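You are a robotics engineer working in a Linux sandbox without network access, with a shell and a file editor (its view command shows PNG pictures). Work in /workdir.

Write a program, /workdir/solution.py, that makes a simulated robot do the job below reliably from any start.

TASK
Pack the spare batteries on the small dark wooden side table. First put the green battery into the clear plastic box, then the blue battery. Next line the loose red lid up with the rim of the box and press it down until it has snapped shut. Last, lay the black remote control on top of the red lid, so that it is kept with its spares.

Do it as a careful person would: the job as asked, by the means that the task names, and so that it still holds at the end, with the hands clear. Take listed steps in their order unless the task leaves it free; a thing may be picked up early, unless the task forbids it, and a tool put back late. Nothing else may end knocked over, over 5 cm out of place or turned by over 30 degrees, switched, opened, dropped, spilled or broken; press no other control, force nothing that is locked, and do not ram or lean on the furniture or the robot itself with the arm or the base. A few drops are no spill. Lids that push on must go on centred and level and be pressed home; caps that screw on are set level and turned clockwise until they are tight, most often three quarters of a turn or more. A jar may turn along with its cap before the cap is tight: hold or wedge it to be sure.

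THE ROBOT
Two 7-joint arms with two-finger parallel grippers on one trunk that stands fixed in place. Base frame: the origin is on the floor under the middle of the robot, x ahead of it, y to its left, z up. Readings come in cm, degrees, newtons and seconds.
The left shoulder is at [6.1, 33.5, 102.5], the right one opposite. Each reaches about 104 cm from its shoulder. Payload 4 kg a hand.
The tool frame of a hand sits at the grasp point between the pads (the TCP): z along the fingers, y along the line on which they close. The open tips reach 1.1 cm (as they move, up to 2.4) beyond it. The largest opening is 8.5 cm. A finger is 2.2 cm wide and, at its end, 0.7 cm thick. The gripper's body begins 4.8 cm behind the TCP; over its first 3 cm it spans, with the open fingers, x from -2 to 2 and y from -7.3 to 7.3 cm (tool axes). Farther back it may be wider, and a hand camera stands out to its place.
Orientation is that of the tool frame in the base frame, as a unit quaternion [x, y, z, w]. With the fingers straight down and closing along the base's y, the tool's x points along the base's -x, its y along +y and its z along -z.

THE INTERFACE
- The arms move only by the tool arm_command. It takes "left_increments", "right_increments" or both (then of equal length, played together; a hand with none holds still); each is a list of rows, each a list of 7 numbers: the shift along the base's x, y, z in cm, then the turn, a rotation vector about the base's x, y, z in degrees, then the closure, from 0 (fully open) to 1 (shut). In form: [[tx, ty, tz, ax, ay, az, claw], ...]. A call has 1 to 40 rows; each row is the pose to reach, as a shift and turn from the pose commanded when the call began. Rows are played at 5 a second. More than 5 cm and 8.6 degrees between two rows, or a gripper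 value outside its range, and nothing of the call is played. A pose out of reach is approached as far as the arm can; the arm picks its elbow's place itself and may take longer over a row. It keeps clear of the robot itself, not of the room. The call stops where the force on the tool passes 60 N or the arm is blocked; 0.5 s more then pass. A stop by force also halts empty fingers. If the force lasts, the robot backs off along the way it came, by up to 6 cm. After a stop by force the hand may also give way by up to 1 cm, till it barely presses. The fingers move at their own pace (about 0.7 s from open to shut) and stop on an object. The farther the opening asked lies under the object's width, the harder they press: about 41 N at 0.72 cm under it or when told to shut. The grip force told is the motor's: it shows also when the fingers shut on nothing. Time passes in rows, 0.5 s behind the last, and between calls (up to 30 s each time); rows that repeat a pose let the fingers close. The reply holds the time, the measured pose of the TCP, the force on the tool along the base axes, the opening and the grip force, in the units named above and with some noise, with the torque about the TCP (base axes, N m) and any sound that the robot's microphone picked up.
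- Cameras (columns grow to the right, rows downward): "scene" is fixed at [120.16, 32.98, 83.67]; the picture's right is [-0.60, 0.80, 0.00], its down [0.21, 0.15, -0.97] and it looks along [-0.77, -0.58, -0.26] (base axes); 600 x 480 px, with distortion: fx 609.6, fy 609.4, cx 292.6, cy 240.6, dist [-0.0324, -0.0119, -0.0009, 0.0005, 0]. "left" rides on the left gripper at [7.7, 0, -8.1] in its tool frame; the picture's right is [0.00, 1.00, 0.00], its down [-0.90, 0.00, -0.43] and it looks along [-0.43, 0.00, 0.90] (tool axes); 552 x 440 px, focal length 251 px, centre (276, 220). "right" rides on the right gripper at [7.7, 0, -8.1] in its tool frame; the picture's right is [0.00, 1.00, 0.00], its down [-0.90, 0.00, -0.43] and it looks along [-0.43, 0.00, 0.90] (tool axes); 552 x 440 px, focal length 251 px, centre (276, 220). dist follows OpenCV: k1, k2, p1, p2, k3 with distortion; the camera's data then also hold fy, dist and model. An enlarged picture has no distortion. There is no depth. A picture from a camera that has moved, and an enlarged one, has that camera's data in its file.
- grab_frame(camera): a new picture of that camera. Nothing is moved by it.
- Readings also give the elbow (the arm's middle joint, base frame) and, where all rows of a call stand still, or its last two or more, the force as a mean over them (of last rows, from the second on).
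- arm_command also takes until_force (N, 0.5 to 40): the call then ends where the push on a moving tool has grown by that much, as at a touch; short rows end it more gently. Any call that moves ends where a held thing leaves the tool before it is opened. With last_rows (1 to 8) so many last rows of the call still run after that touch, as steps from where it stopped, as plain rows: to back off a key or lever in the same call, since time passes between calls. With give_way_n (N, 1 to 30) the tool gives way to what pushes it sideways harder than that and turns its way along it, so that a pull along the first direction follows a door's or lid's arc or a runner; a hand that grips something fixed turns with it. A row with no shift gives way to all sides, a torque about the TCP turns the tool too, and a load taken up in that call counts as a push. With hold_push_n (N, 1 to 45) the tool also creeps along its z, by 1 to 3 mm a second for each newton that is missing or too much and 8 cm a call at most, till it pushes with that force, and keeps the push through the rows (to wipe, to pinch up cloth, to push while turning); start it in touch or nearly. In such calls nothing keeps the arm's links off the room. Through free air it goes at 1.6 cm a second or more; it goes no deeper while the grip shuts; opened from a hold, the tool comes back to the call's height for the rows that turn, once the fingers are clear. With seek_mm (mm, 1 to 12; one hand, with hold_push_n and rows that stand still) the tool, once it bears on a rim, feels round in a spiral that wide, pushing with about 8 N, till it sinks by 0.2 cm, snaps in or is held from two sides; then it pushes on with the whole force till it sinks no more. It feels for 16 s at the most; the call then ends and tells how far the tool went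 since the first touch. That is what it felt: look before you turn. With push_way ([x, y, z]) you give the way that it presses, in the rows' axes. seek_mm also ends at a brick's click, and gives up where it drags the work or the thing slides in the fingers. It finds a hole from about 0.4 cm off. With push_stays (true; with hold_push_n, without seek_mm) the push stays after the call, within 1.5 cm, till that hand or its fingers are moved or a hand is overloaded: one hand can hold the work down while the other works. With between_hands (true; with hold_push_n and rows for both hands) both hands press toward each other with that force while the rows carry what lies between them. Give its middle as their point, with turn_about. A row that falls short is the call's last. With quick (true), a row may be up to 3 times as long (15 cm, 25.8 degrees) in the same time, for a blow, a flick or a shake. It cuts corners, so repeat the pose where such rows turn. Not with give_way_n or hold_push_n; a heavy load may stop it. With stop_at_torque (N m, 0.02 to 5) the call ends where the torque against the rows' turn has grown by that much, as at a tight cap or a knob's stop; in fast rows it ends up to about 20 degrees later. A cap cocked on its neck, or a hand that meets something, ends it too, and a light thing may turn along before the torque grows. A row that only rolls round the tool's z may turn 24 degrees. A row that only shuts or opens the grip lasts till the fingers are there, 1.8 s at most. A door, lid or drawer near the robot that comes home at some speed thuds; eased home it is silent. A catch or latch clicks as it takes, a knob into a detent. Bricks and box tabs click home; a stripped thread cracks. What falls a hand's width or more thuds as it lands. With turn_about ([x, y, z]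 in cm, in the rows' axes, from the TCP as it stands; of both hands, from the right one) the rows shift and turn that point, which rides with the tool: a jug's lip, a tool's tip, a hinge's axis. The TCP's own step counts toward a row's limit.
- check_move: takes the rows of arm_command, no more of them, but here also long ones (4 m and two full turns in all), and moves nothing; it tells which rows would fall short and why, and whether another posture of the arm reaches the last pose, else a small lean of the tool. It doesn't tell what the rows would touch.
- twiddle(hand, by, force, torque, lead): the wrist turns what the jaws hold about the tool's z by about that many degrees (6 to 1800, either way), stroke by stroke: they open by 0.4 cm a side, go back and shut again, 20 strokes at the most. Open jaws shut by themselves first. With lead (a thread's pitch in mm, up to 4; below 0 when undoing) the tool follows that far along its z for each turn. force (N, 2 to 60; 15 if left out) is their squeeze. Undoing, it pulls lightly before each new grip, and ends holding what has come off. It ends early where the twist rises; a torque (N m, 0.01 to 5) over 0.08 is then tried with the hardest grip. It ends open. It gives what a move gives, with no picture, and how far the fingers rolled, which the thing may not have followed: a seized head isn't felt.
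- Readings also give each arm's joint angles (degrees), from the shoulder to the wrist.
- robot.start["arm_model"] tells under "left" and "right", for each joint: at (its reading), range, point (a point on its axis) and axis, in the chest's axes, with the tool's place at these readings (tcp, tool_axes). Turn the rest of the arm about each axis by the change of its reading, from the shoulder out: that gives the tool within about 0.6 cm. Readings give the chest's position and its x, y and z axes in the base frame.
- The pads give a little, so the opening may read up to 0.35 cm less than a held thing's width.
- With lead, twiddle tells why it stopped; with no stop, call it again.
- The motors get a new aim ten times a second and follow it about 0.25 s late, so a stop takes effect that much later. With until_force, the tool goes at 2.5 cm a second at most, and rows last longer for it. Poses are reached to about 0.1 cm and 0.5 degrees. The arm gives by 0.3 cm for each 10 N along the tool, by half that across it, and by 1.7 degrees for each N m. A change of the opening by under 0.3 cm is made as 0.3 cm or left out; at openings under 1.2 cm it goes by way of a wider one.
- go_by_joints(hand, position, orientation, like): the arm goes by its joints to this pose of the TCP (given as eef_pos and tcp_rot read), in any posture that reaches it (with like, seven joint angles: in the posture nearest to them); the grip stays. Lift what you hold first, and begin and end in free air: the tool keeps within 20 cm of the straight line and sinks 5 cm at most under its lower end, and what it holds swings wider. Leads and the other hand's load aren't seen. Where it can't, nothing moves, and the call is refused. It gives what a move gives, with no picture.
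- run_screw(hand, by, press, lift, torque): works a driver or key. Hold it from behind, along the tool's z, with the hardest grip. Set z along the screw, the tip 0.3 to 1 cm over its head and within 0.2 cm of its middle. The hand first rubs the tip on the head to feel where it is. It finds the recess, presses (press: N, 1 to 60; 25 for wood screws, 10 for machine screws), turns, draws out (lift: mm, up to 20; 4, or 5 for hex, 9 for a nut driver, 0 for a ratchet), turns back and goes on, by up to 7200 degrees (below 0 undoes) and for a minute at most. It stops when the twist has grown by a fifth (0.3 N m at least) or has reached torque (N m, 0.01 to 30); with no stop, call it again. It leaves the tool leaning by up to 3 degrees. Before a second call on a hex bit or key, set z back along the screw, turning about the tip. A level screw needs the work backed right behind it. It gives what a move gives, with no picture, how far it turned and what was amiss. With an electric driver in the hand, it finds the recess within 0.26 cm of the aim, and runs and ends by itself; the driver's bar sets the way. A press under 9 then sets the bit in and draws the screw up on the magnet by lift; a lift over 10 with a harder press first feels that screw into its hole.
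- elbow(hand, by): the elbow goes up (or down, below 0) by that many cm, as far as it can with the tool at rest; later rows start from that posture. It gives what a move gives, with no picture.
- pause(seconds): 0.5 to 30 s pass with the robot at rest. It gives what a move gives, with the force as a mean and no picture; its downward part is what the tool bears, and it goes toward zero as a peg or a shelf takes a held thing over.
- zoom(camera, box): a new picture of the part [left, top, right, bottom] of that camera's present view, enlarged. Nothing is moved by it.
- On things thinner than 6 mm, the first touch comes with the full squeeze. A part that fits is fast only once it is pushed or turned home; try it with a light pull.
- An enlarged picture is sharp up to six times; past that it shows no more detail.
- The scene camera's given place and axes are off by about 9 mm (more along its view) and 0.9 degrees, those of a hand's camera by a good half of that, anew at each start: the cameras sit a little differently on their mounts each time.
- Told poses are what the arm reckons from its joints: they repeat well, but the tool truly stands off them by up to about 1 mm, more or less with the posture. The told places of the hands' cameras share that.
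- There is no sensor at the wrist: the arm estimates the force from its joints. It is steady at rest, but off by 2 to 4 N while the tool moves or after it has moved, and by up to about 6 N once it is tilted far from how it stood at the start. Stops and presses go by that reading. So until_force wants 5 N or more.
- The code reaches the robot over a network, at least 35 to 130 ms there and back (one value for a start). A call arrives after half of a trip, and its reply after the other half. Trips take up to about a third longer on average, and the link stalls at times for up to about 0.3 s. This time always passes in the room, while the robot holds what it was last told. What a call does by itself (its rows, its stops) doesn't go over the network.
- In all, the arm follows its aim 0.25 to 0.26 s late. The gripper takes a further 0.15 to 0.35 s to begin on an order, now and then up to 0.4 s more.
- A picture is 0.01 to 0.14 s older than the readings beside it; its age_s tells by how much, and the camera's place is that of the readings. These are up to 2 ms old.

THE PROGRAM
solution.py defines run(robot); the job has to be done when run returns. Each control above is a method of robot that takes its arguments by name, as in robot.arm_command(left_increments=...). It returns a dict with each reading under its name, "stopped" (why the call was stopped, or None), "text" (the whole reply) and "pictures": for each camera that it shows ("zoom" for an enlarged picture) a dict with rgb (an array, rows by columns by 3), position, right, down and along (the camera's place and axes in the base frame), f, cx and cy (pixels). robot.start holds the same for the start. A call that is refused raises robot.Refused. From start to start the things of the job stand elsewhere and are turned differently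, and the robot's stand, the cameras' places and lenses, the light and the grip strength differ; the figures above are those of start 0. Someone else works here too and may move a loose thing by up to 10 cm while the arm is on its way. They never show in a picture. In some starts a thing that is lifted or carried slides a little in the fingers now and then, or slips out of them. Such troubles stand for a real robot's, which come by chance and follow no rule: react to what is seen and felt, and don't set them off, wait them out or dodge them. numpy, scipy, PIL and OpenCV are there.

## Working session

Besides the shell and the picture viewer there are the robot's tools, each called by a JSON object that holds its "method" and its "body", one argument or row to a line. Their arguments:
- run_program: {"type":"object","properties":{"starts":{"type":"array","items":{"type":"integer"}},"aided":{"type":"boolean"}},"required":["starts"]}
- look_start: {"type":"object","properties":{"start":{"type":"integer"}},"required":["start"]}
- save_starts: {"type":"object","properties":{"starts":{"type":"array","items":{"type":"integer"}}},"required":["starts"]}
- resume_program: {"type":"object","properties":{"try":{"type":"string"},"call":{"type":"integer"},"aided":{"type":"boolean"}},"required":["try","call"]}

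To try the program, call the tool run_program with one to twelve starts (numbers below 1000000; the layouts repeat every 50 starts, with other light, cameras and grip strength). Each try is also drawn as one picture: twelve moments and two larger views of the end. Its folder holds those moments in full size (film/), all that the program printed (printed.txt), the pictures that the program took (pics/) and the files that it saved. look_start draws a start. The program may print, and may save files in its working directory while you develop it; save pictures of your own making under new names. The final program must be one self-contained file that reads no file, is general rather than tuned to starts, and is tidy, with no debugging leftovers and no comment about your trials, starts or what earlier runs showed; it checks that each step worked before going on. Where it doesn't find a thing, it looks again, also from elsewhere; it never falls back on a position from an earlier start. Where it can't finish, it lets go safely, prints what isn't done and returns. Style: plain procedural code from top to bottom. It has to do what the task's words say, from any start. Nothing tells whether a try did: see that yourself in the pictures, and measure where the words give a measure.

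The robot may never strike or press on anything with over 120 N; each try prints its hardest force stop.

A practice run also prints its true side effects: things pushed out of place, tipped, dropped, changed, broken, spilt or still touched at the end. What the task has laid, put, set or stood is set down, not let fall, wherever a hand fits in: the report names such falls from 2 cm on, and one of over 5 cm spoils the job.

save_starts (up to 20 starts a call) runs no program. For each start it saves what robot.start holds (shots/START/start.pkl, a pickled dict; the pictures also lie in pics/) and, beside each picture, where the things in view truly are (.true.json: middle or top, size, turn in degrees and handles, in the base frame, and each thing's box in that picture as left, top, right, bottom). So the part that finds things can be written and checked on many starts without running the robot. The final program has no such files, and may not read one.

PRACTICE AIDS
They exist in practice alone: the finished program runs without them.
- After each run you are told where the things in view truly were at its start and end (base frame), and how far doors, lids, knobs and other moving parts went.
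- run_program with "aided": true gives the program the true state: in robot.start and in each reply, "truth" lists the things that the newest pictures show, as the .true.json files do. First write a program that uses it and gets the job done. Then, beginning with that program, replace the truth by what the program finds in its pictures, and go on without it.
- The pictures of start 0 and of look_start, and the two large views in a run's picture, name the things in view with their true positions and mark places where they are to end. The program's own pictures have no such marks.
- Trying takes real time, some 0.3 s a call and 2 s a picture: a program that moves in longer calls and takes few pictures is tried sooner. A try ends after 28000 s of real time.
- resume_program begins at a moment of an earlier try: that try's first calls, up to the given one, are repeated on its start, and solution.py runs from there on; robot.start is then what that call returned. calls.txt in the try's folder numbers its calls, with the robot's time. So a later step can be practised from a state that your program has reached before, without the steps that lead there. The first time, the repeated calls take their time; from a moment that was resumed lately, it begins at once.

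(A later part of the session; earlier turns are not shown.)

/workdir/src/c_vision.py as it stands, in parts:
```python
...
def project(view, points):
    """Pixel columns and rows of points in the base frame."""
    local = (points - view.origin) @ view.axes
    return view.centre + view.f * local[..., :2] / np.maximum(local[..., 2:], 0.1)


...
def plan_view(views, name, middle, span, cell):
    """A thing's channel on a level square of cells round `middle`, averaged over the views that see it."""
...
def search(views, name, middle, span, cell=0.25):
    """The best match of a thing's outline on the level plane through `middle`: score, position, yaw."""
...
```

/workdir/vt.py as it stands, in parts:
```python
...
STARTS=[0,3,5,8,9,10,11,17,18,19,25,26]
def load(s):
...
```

```bash
cd /workdir && cat vt.py devlib.py truths.py sheet.py; ls runs/019_start0 runs/019_start0/pics
```

```text
import pickle,glob,time,sys,os
exec(''.join(open(f'/workdir/src/{n}.py').read() for n in ('a_head','b_geom','c_vision')))
np.set_printoptions(suppress=True,precision=2,linewidth=200)
STARTS=[0,3,5,8,9,10,11,17,18,19,25,26]
def load(s):
    V,T=pickle.load(open(f'/workdir/runs/019_start{s}/survey.pkl','rb'))
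    views=[make_view(p,p['tcp'],Rotation.from_quat(p['quat']).as_matrix(),p['width']) for p in V]
    f=f'/workdir/runs/019_start{s}/cal.pkl'
    if not os.path.exists(f): pickle.dump(calibrate(views),open(f,'wb'))
    m,P=pickle.load(open(f,'rb'))
    tr={}
    bs=sorted([t for t in T if t['name']=='rechargeable battery'],key=lambda t:-t['centre'][1])
    for n,t in zip(('green','blue'),bs): tr[n]=(np.array(t['centre']),t['yaw']+90)
    for t in T:
        if t['name']=='food box': tr['box']=(np.array([*t['centre'][:2],52.9]),t['yaw'])
        if t['name']=='lid': tr['lid']=(np.array(t['centre'])+[0,0,.88],t['yaw'])
        if t['name']=='disc player remote': tr['remote']=(np.array(t['centre'])+[0,0,.9],t['yaw']+90)
    return [remount(v,m) for v in views],m,P,tr
if __name__=='__main__':
  for s in STARTS:
    t=time.time(); views,m,P,tr=load(s); print('==',s,m,len(P),round(time.time()-t,1))
    for n in SHAPES:
        t=time.time()
        sc,p,y=search(views,n,np.array([66,-11,47+SHAPES[n]['stands']]),35)
        th=fit(views,n,p,turn(y),2,5 if n=='lid' else .1)
        print('  %-6s sc %.2f match %.2f'%(n,sc,th.match),th.position-tr[n][0],'yaw %.1f tilt %.1f'%((yaw_of(th.axes)-tr[n][1]+90)%180-90,tilt_of(th.axes)),round(time.time()-t,1))
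import numpy as np, cv2
from scipy.spatial.transform import Rotation as Rot
S={}
def note(r):
    if 'left_eef_pos' in r: S['r']=r
    return r
def pose(h):
    r=S['r']; return np.array(r[h+'_eef_pos'],float),Rot.from_quat(r[h+'_tcp_rot'])
def down(yaw=0,pitch=0,roll=0):
    return Rot.from_euler('z',yaw,degrees=True)*Rot.from_euler('y',pitch,degrees=True)*Rot.from_euler('x',roll,degrees=True)*Rot.from_quat([0,1,0,0])
def rows_to(h,p,R,claw,step=3.0,turn=7.0,n=None):
    p0,R0=pose(h)
    d=np.zeros(3) if p is None else np.array(p,float)-p0
    w=np.zeros(3) if R is None else (R*R0.inv()).as_rotvec(degrees=True)
    if n is None: n=max(1,int(np.ceil(max(np.linalg.norm(d)/step,np.linalg.norm(w)/turn))))
    return [[*map(float,d*i/n),*map(float,w*i/n),float(claw)] for i in range(1,n+1)]
def move(robot,h,p=None,R=None,claw=None,step=3.0,turn=7.0,hold=0,**kw):
    if claw is None: claw=S.get(h+'claw',0)
    S[h+'claw']=claw
    rows=rows_to(h,p,R,claw,step,turn)
    if len(rows)+hold>40: rows=rows_to(h,p,R,claw,n=40-hold)
    rows+= [rows[-1]]*hold
    return note(robot.arm_command(**{h+'_increments':rows},**kw))
def brief(h,tag=''):
    r=S['r']; p,R=pose(h)
    print(tag,'t',r['time'],p,np.round((R*Rot.from_quat([0,1,0,0]).inv()).as_euler('ZYX',degrees=True),1),'F',r[h+'_contact_force'],'M',r[h+'_moment'],'w',r[h+'_width'],'gf',r[h+'_finger_force'],'stop',r['stopped'], [l for l in r['text'].split('\n') if 'sound' in l or 'hear' in l or 'click' in l])
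def tru(r,name):
    return [t for t in r['truth'] if t['name']==name]
def claw_for(w): return float(np.clip(1-w/8.53,0,1))
def T(name):
    t=tru(S['r'],name)
    return [(a['centre'],a['yaw'],a['tilt'],a['foot_top_z']) for a in t]
def zoom_at(robot,cam,P,size,pic=None):
    pic=pic or robot.start['pictures'][cam]
    d=np.array(P,float)-pic['position']; z=d@pic['along']
    u=pic['cx']+pic['f']*(d@pic['right'])/z; v=pic['cy']+pic['f']*(d@pic['down'])/z
    r=size*pic['f']/z/2
    H,W=pic['rgb'].shape[:2]
    u=np.clip(u,r,W-r); v=np.clip(v,r*.8,H-r*.8)
    return robot.zoom(camera=cam,box=[int(u-r),int(v-r*.8),int(u+r),int(v+r*.8)])['pictures']['zoom']
def ax(yaw): return np.array([np.cos(np.radians(yaw)),np.sin(np.radians(yaw)),0])
def extra():
    return [l for l in S['r']['text'].split('\n') if not l.startswith(('left_','right_','chest','time','right joints','left joints'))]
def brief(h,tag=''):
    r=S['r']; p,R=pose(h)
    np.set_printoptions(suppress=True)
    print(tag,'t',r['time'],p,np.round((R*Rot.from_quat([0,1,0,0]).inv()).as_euler('ZYX',degrees=True),1),'F',r[h+'_contact_force'],'M',r[h+'_moment'],'w',r[h+'_width'],'gf',r[h+'_finger_force'],[e[:150] for e in extra()])
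def TT(): print('      lid',T('lid'),'box',T('food box'))

DOWN=Rot.from_quat([0,1,0,0])
def turn_of(yaw,pitch=0,roll=0):
    return Rot.from_euler('ZYX',[yaw,pitch,roll],degrees=True)*DOWN
def posture(p,R,h='right'):
    sh=np.array([6,-33 if h=='right' else 33,102.5]); sg=1 if h=='right' else -1
    M=R.as_matrix(); w=np.array(p,float)-30.95*M[:,2]-sh
    d=np.linalg.norm(w); a,b=42.07,31.44
    if d>a+b: return None
    q1=np.arctan2(w[1],w[0]); q4=np.arccos((d*d-a*a-b*b)/(2*a*b))
    q2=np.arccos(w[2]/d)-np.arctan2(b*np.sin(q4),a+b*np.cos(q4))
    W=(Rot.from_euler('ZY',[q1,q2+q4]).inv()*R*Rot.from_euler('z',np.pi).inv()).as_euler('ZYZ')
    return np.degrees([sg*q1,q2,0,q4,-sg*W[0],W[1],-sg*W[2]])
def goj(robot,h,p,R):
    q=posture(p,R,h)
    r=note(robot.go_by_joints(hand=h,position=[float(a) for a in p],orientation=[float(a) for a in R.as_quat()],like=[float(a) for a in q]))
    return r
CAM=np.array([7.75,-0.1,-8.25]); ALONG=np.array([-0.43,0,0.903])
def view_pose(Tg,dist,yaw,pitch,roll):
    R=turn_of(yaw,pitch,roll)
    return np.array(Tg,float)-R.apply(dist*ALONG+CAM),R
def angles(h='right'):
    p,R=pose(h); a=(R*DOWN.inv()).as_euler('ZYX',degrees=True)
    mid=180+np.degrees(np.arctan2(p[1]+33,p[0]-6))+S['r'][h+'_joint angles'][6]
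    a[0]+=360*np.round((mid-a[0])/360); return a
def go(robot,p,a=None,claw=None,step=4.0,turn=8.0,hold=0,**kw):
    h='right'; p0,R0=pose(h); a0=angles(); a=a0 if a is None else np.array(a,float); p=np.array(p,float)
    if claw is None: claw=S.get(h+'claw',0)
    S[h+'claw']=claw
    if abs(a-a0).max()>150:
        go(robot,(p+p0)/2,(a+a0)/2,claw,step,turn); return go(robot,p,a,claw,step,turn,hold,**kw)
    n=int(min(40-hold,max(1,np.ceil(max(np.linalg.norm(p-p0)/step,np.linalg.norm(a-a0)/turn)))))
    rows=[[*map(float,(p-p0)*i/n),*map(float,(turn_of(*(a0+(a-a0)*i/n))*R0.inv()).as_rotvec(degrees=True)),float(claw)] for i in range(1,n+1)]
    return note(robot.arm_command(right_increments=rows+[rows[-1]]*hold,**kw))
def TT(tag=''):
    l=T('lid');b=T('food box');r=S['r'];p=pose('right')[0]
    print(tag,'t',r['time'],p,'F',r['right_contact_force'],'w',r['right_width'],'| lid',*l[0],'| box',*b[0][:3],[e[:90] for e in extra()])
def exact(robot,p,a,n=2):
    for i in range(n):
        if i and np.linalg.norm(pose('right')[0]-p)<0.04 and abs(angles()-a).max()<0.15: break
        go(robot,p,a,step=1.0)
import json,pickle,numpy as np
def truth(s):
    T={}
    for c in ['scene','left','right']:
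        for t in json.load(open(f'shots/{s%50}/pics/000_{c}.true.json'))['things']:
            T[(t['name'],tuple(t['centre']))]=t
    return list(T.values())
if __name__=='__main__':
  for s in range(30):
    T=truth(s); o=[]
    for n in ('food box','rechargeable battery','disc player remote','lid'):
        for t in T:
            if t['name']==n:
                c=np.array(t['centre'][:2])-[6,-33]; az=np.degrees(np.arctan2(c[1],c[0]))
                y=t['yaw']+(90 if n[0] in 'r' else 0)+(90 if n[0]=='d' else 0)*0
                o.append('%s %.1f rel%3d'%(n[:3],np.hypot(*c),abs((y-az+90)%180-90)))
    b=[t for t in T if t['name']=='food box']
    print(s,b and b[0]['centre'][:2],b and b[0]['yaw'],' | '.join(o))
import cv2,glob,sys,numpy as np
run=sys.argv[1]; pat=sys.argv[2] if len(sys.argv)>2 else '*'
cols=int(sys.argv[3]) if len(sys.argv)>3 else 3
d=glob.glob(f'runs/{run}_*')[0]
f=[a for a in sorted(glob.glob(f'{d}/pics/{pat}.png')) if '/000_' not in a]
if len(sys.argv)>4: f=eval('f['+sys.argv[4]+']')
W=1650//cols; H=int(W*.8)
ims=[]
for a in f:
    im=cv2.resize(cv2.imread(a),(W,H),interpolation=cv2.INTER_AREA); cv2.putText(im,a.split('/')[-1][:-4],(5,18),0,0.55,(0,255,0),2); ims.append(im)
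while len(ims)%cols: ims.append(ims[0]*0)
cv2.imwrite('pics/z.png',np.vstack([np.hstack(ims[i:i+cols]) for i in range(0,len(ims),cols)]))
runs/019_start0:
cal.pkl
calls.txt
film
film.png
pics
printed.txt
res.txt
solution.py
survey.pkl

runs/019_start0/pics:
000_left.json
000_left.png
000_right.json
000_right.png
000_scene.json
000_scene.png
004_right.json
004_right.png
006_right.json
006_right.png
009_right.json
009_right.png
011_right.json
011_right.png
014_right.json
014_right.png
```

```bash
cd /workdir && python sheet.py 019 '*right' 3 && cat > bx.py <<'E'
from vt import *
ims=[]
for s in STARTS:
    views,m,P,tr=load(s)
    pts,val=plan_view(views,'box',np.array([66,-11,52.7]),30,0.25)
    im=np.clip(128+val*127,0,255).astype(np.uint8)
    im=cv2.resize(im,(400,400)); cv2.putText(im,str(s),(5,20),0,.7,255,2); ims.append(im)
cv2.imwrite('pics/b.png',np.vstack([np.hstack(ims[i:i+4]) for i in range(0,12,4)]))
E
python bx.py
```

```text
(no output)
```

View /workdir/pics/z.png

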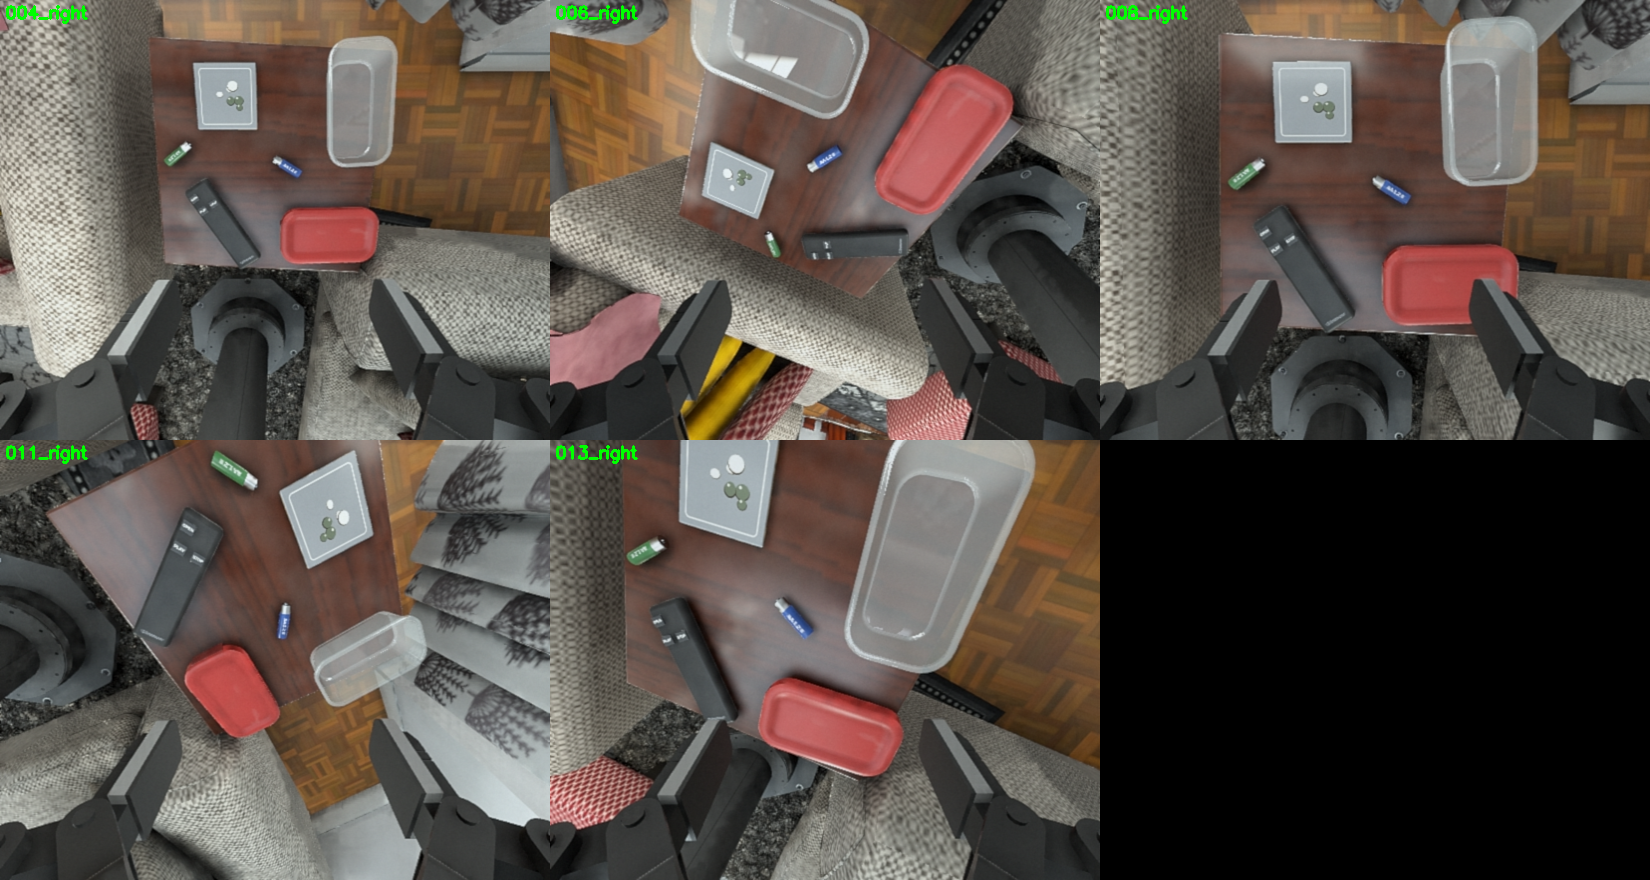

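View /workdir/pics/b.png

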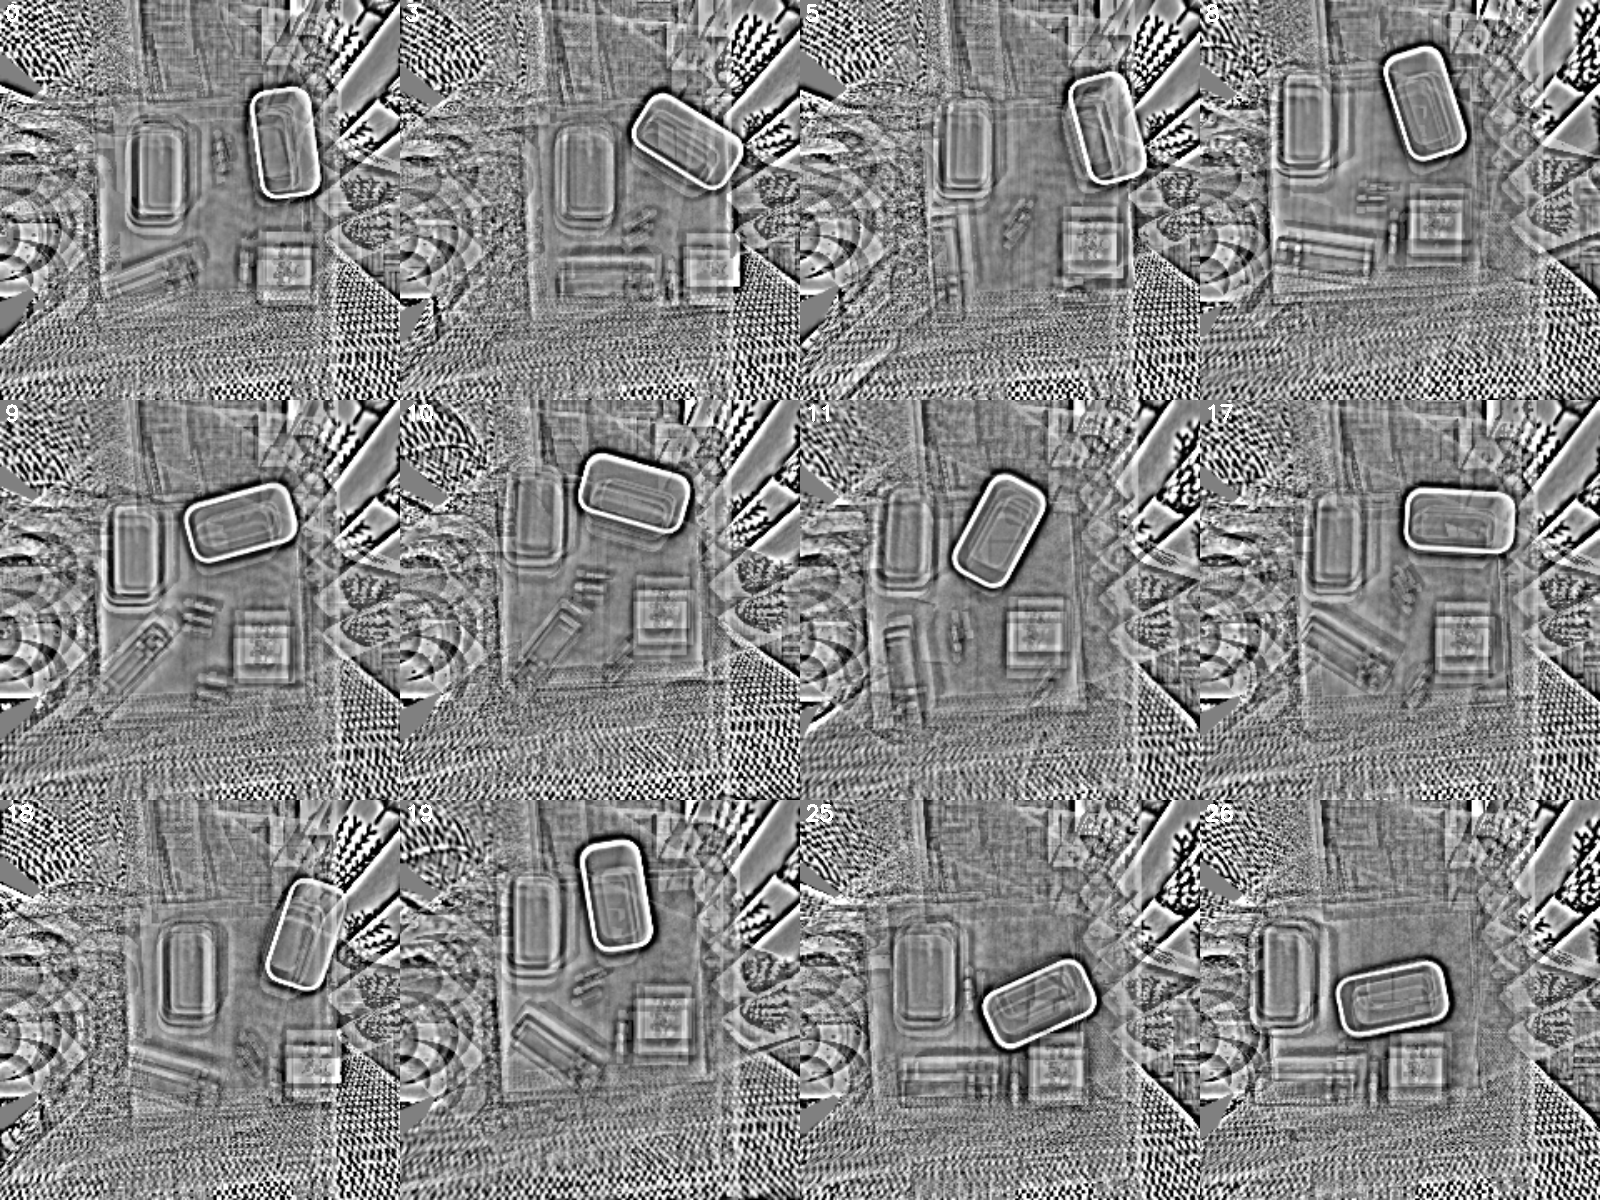

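```bash
cd /workdir && cat > bx.py <<'E'
from vt import *
for s in STARTS:
    views,m,P,tr=load(s)
    o=[]
    for z in (52.3,52.6,52.9):
        sc,p,y=search(views,'box',np.array([*tr['box'][0][:2],z]),3)
        o.append(sc)
    sc,p,y=search(views,'box',np.array([66,-11,52.6]),35)
    print(s,np.array(o),sc,p,tr['box'],y)
E
python bx.py
```

```text
0 [0.75 0.66 0.46] 0.6732321381568909 [ 78.7 -19.8  52.6] (array([ 78.6, -19.6,  52.9]), 82.0) 84
3 [0.8  0.7  0.46] 0.7063671946525574 [ 79.2 -19.8  52.6] (array([ 79. , -19.8,  52.9]), -148.0) 32
5 [0.79 0.64 0.41] 0.6373065114021301 [ 81.95 -21.8   52.6 ] (array([ 82. , -21.9,  52.9]), 75.0) 76
8 [0.8  0.76 0.59] 0.764532208442688 [ 69.7  -25.55  52.6 ] (array([ 69.5, -25.5,  52.9]), -108.0) 72
9 [0.73 0.67 0.47] 0.6767652630805969 [ 71.95 -22.8   52.6 ] (array([ 72.2, -22.7,  52.9]), -15.0) 164
10 [0.8  0.58 0.29] 0.5811880826950073 [ 70.95 -27.05  52.6 ] (array([ 71. , -27. ,  52.9]), -164.0) 16
11 [0.78 0.69 0.57] 0.7340494394302368 [ 65.7  -21.55  52.6 ] (array([ 65.7, -21.3,  52.9]), -62.0) 120
17 [0.78 0.77 0.65] 0.7923506498336792 [ 74.95 -23.05  52.6 ] (array([ 74.8, -22.9,  52.9]), 3.0) 4
18 [0.69 0.55 0.38] 0.5537257194519043 [ 81.95 -21.05  52.6 ] (array([ 81.9, -20.7,  52.9]), 109.0) 108
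19 [0.83 0.7  0.47] 0.6446380019187927 [ 68.45 -26.8   52.6 ] (array([ 68.4, -26.8,  52.9]), 81.0) 80
25 [0.69 0.66 0.51] 0.6976119875907898 [ 71.7  -10.55  52.6 ] (array([ 71.7, -10.6,  52.9]), 156.0) 156
26 [0.67 0.64 0.49] 0.6612346768379211 [ 64.7 -11.3  52.6] (array([ 64.7, -11.3,  52.9]), 169.0) 168
```

```bash
cd /workdir && cat > crop.py <<'E'
from vt import *
name=sys.argv[1]; size=float(sys.argv[2]); ims=[]
for s,k in eval(sys.argv[3]):
    views,m,P,tr=load(s); v=views[k]
    c=project(v,tr[name][0]); r=size*v.f/np.linalg.norm(tr[name][0]-v.origin)/2
    M=np.array([[275/r,0,275-c[0]*275/r],[0,275/r,275-c[1]*275/r]])
    im=cv2.warpAffine(v.rgb,M,(550,550),flags=cv2.INTER_CUBIC)[...,::-1].copy(); cv2.putText(im,f'{s} {k}',(5,20),0,.7,(0,255,0),2); ims.append(im)
cv2.imwrite('pics/b.png',np.vstack([np.hstack(ims[i:i+3]) for i in range(0,len(ims),3)]))
E
python crop.py box 24 "[(25,0),(25,1),(25,4),(18,0),(18,2),(18,3)]"; ls runs/*/pics/*zoom*.png | awk -F/ '{print $2}' | uniq -c
```

```text
      3 003_start0
      1 004_start0
      4 005_start0
      4 006_start0
      4 007_start15
      4 008_start0
      2 009_start0
      2 009_start15
      2 009_start2
      2 011_start0
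      2 011_start20
      2 011_start24
      2 011_start3
      1 012_start15
      1 012_start2
      1 012_start27
      1 012_start4
      1 013_start17
      1 013_start4
      1 013_start7
```

View /workdir/pics/b.png

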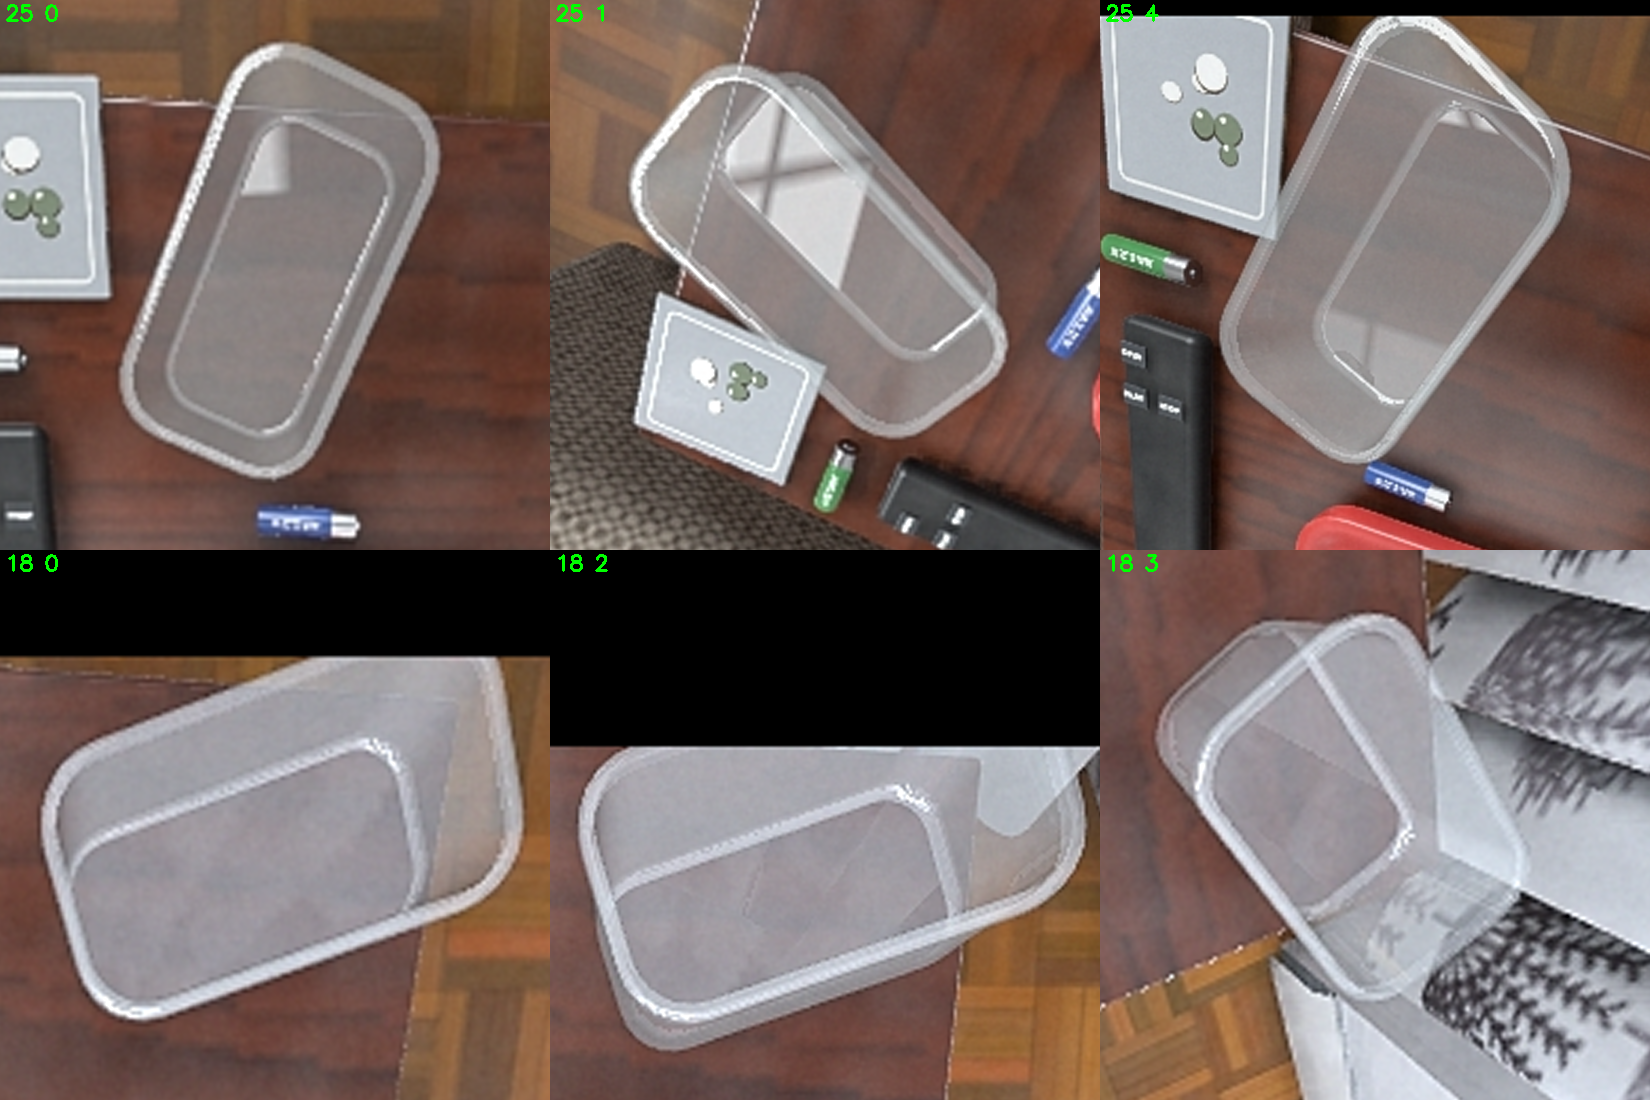

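```bash
cd /workdir && python crop.py lid 22 "[(25,0),(25,1),(25,4),(8,0),(8,2),(8,3)]"; cp pics/b.png pics/c.png; python crop.py remote 22 "[(25,0),(25,1),(25,4),(8,0),(8,2),(8,3)]"
```

```text
(no output)
```

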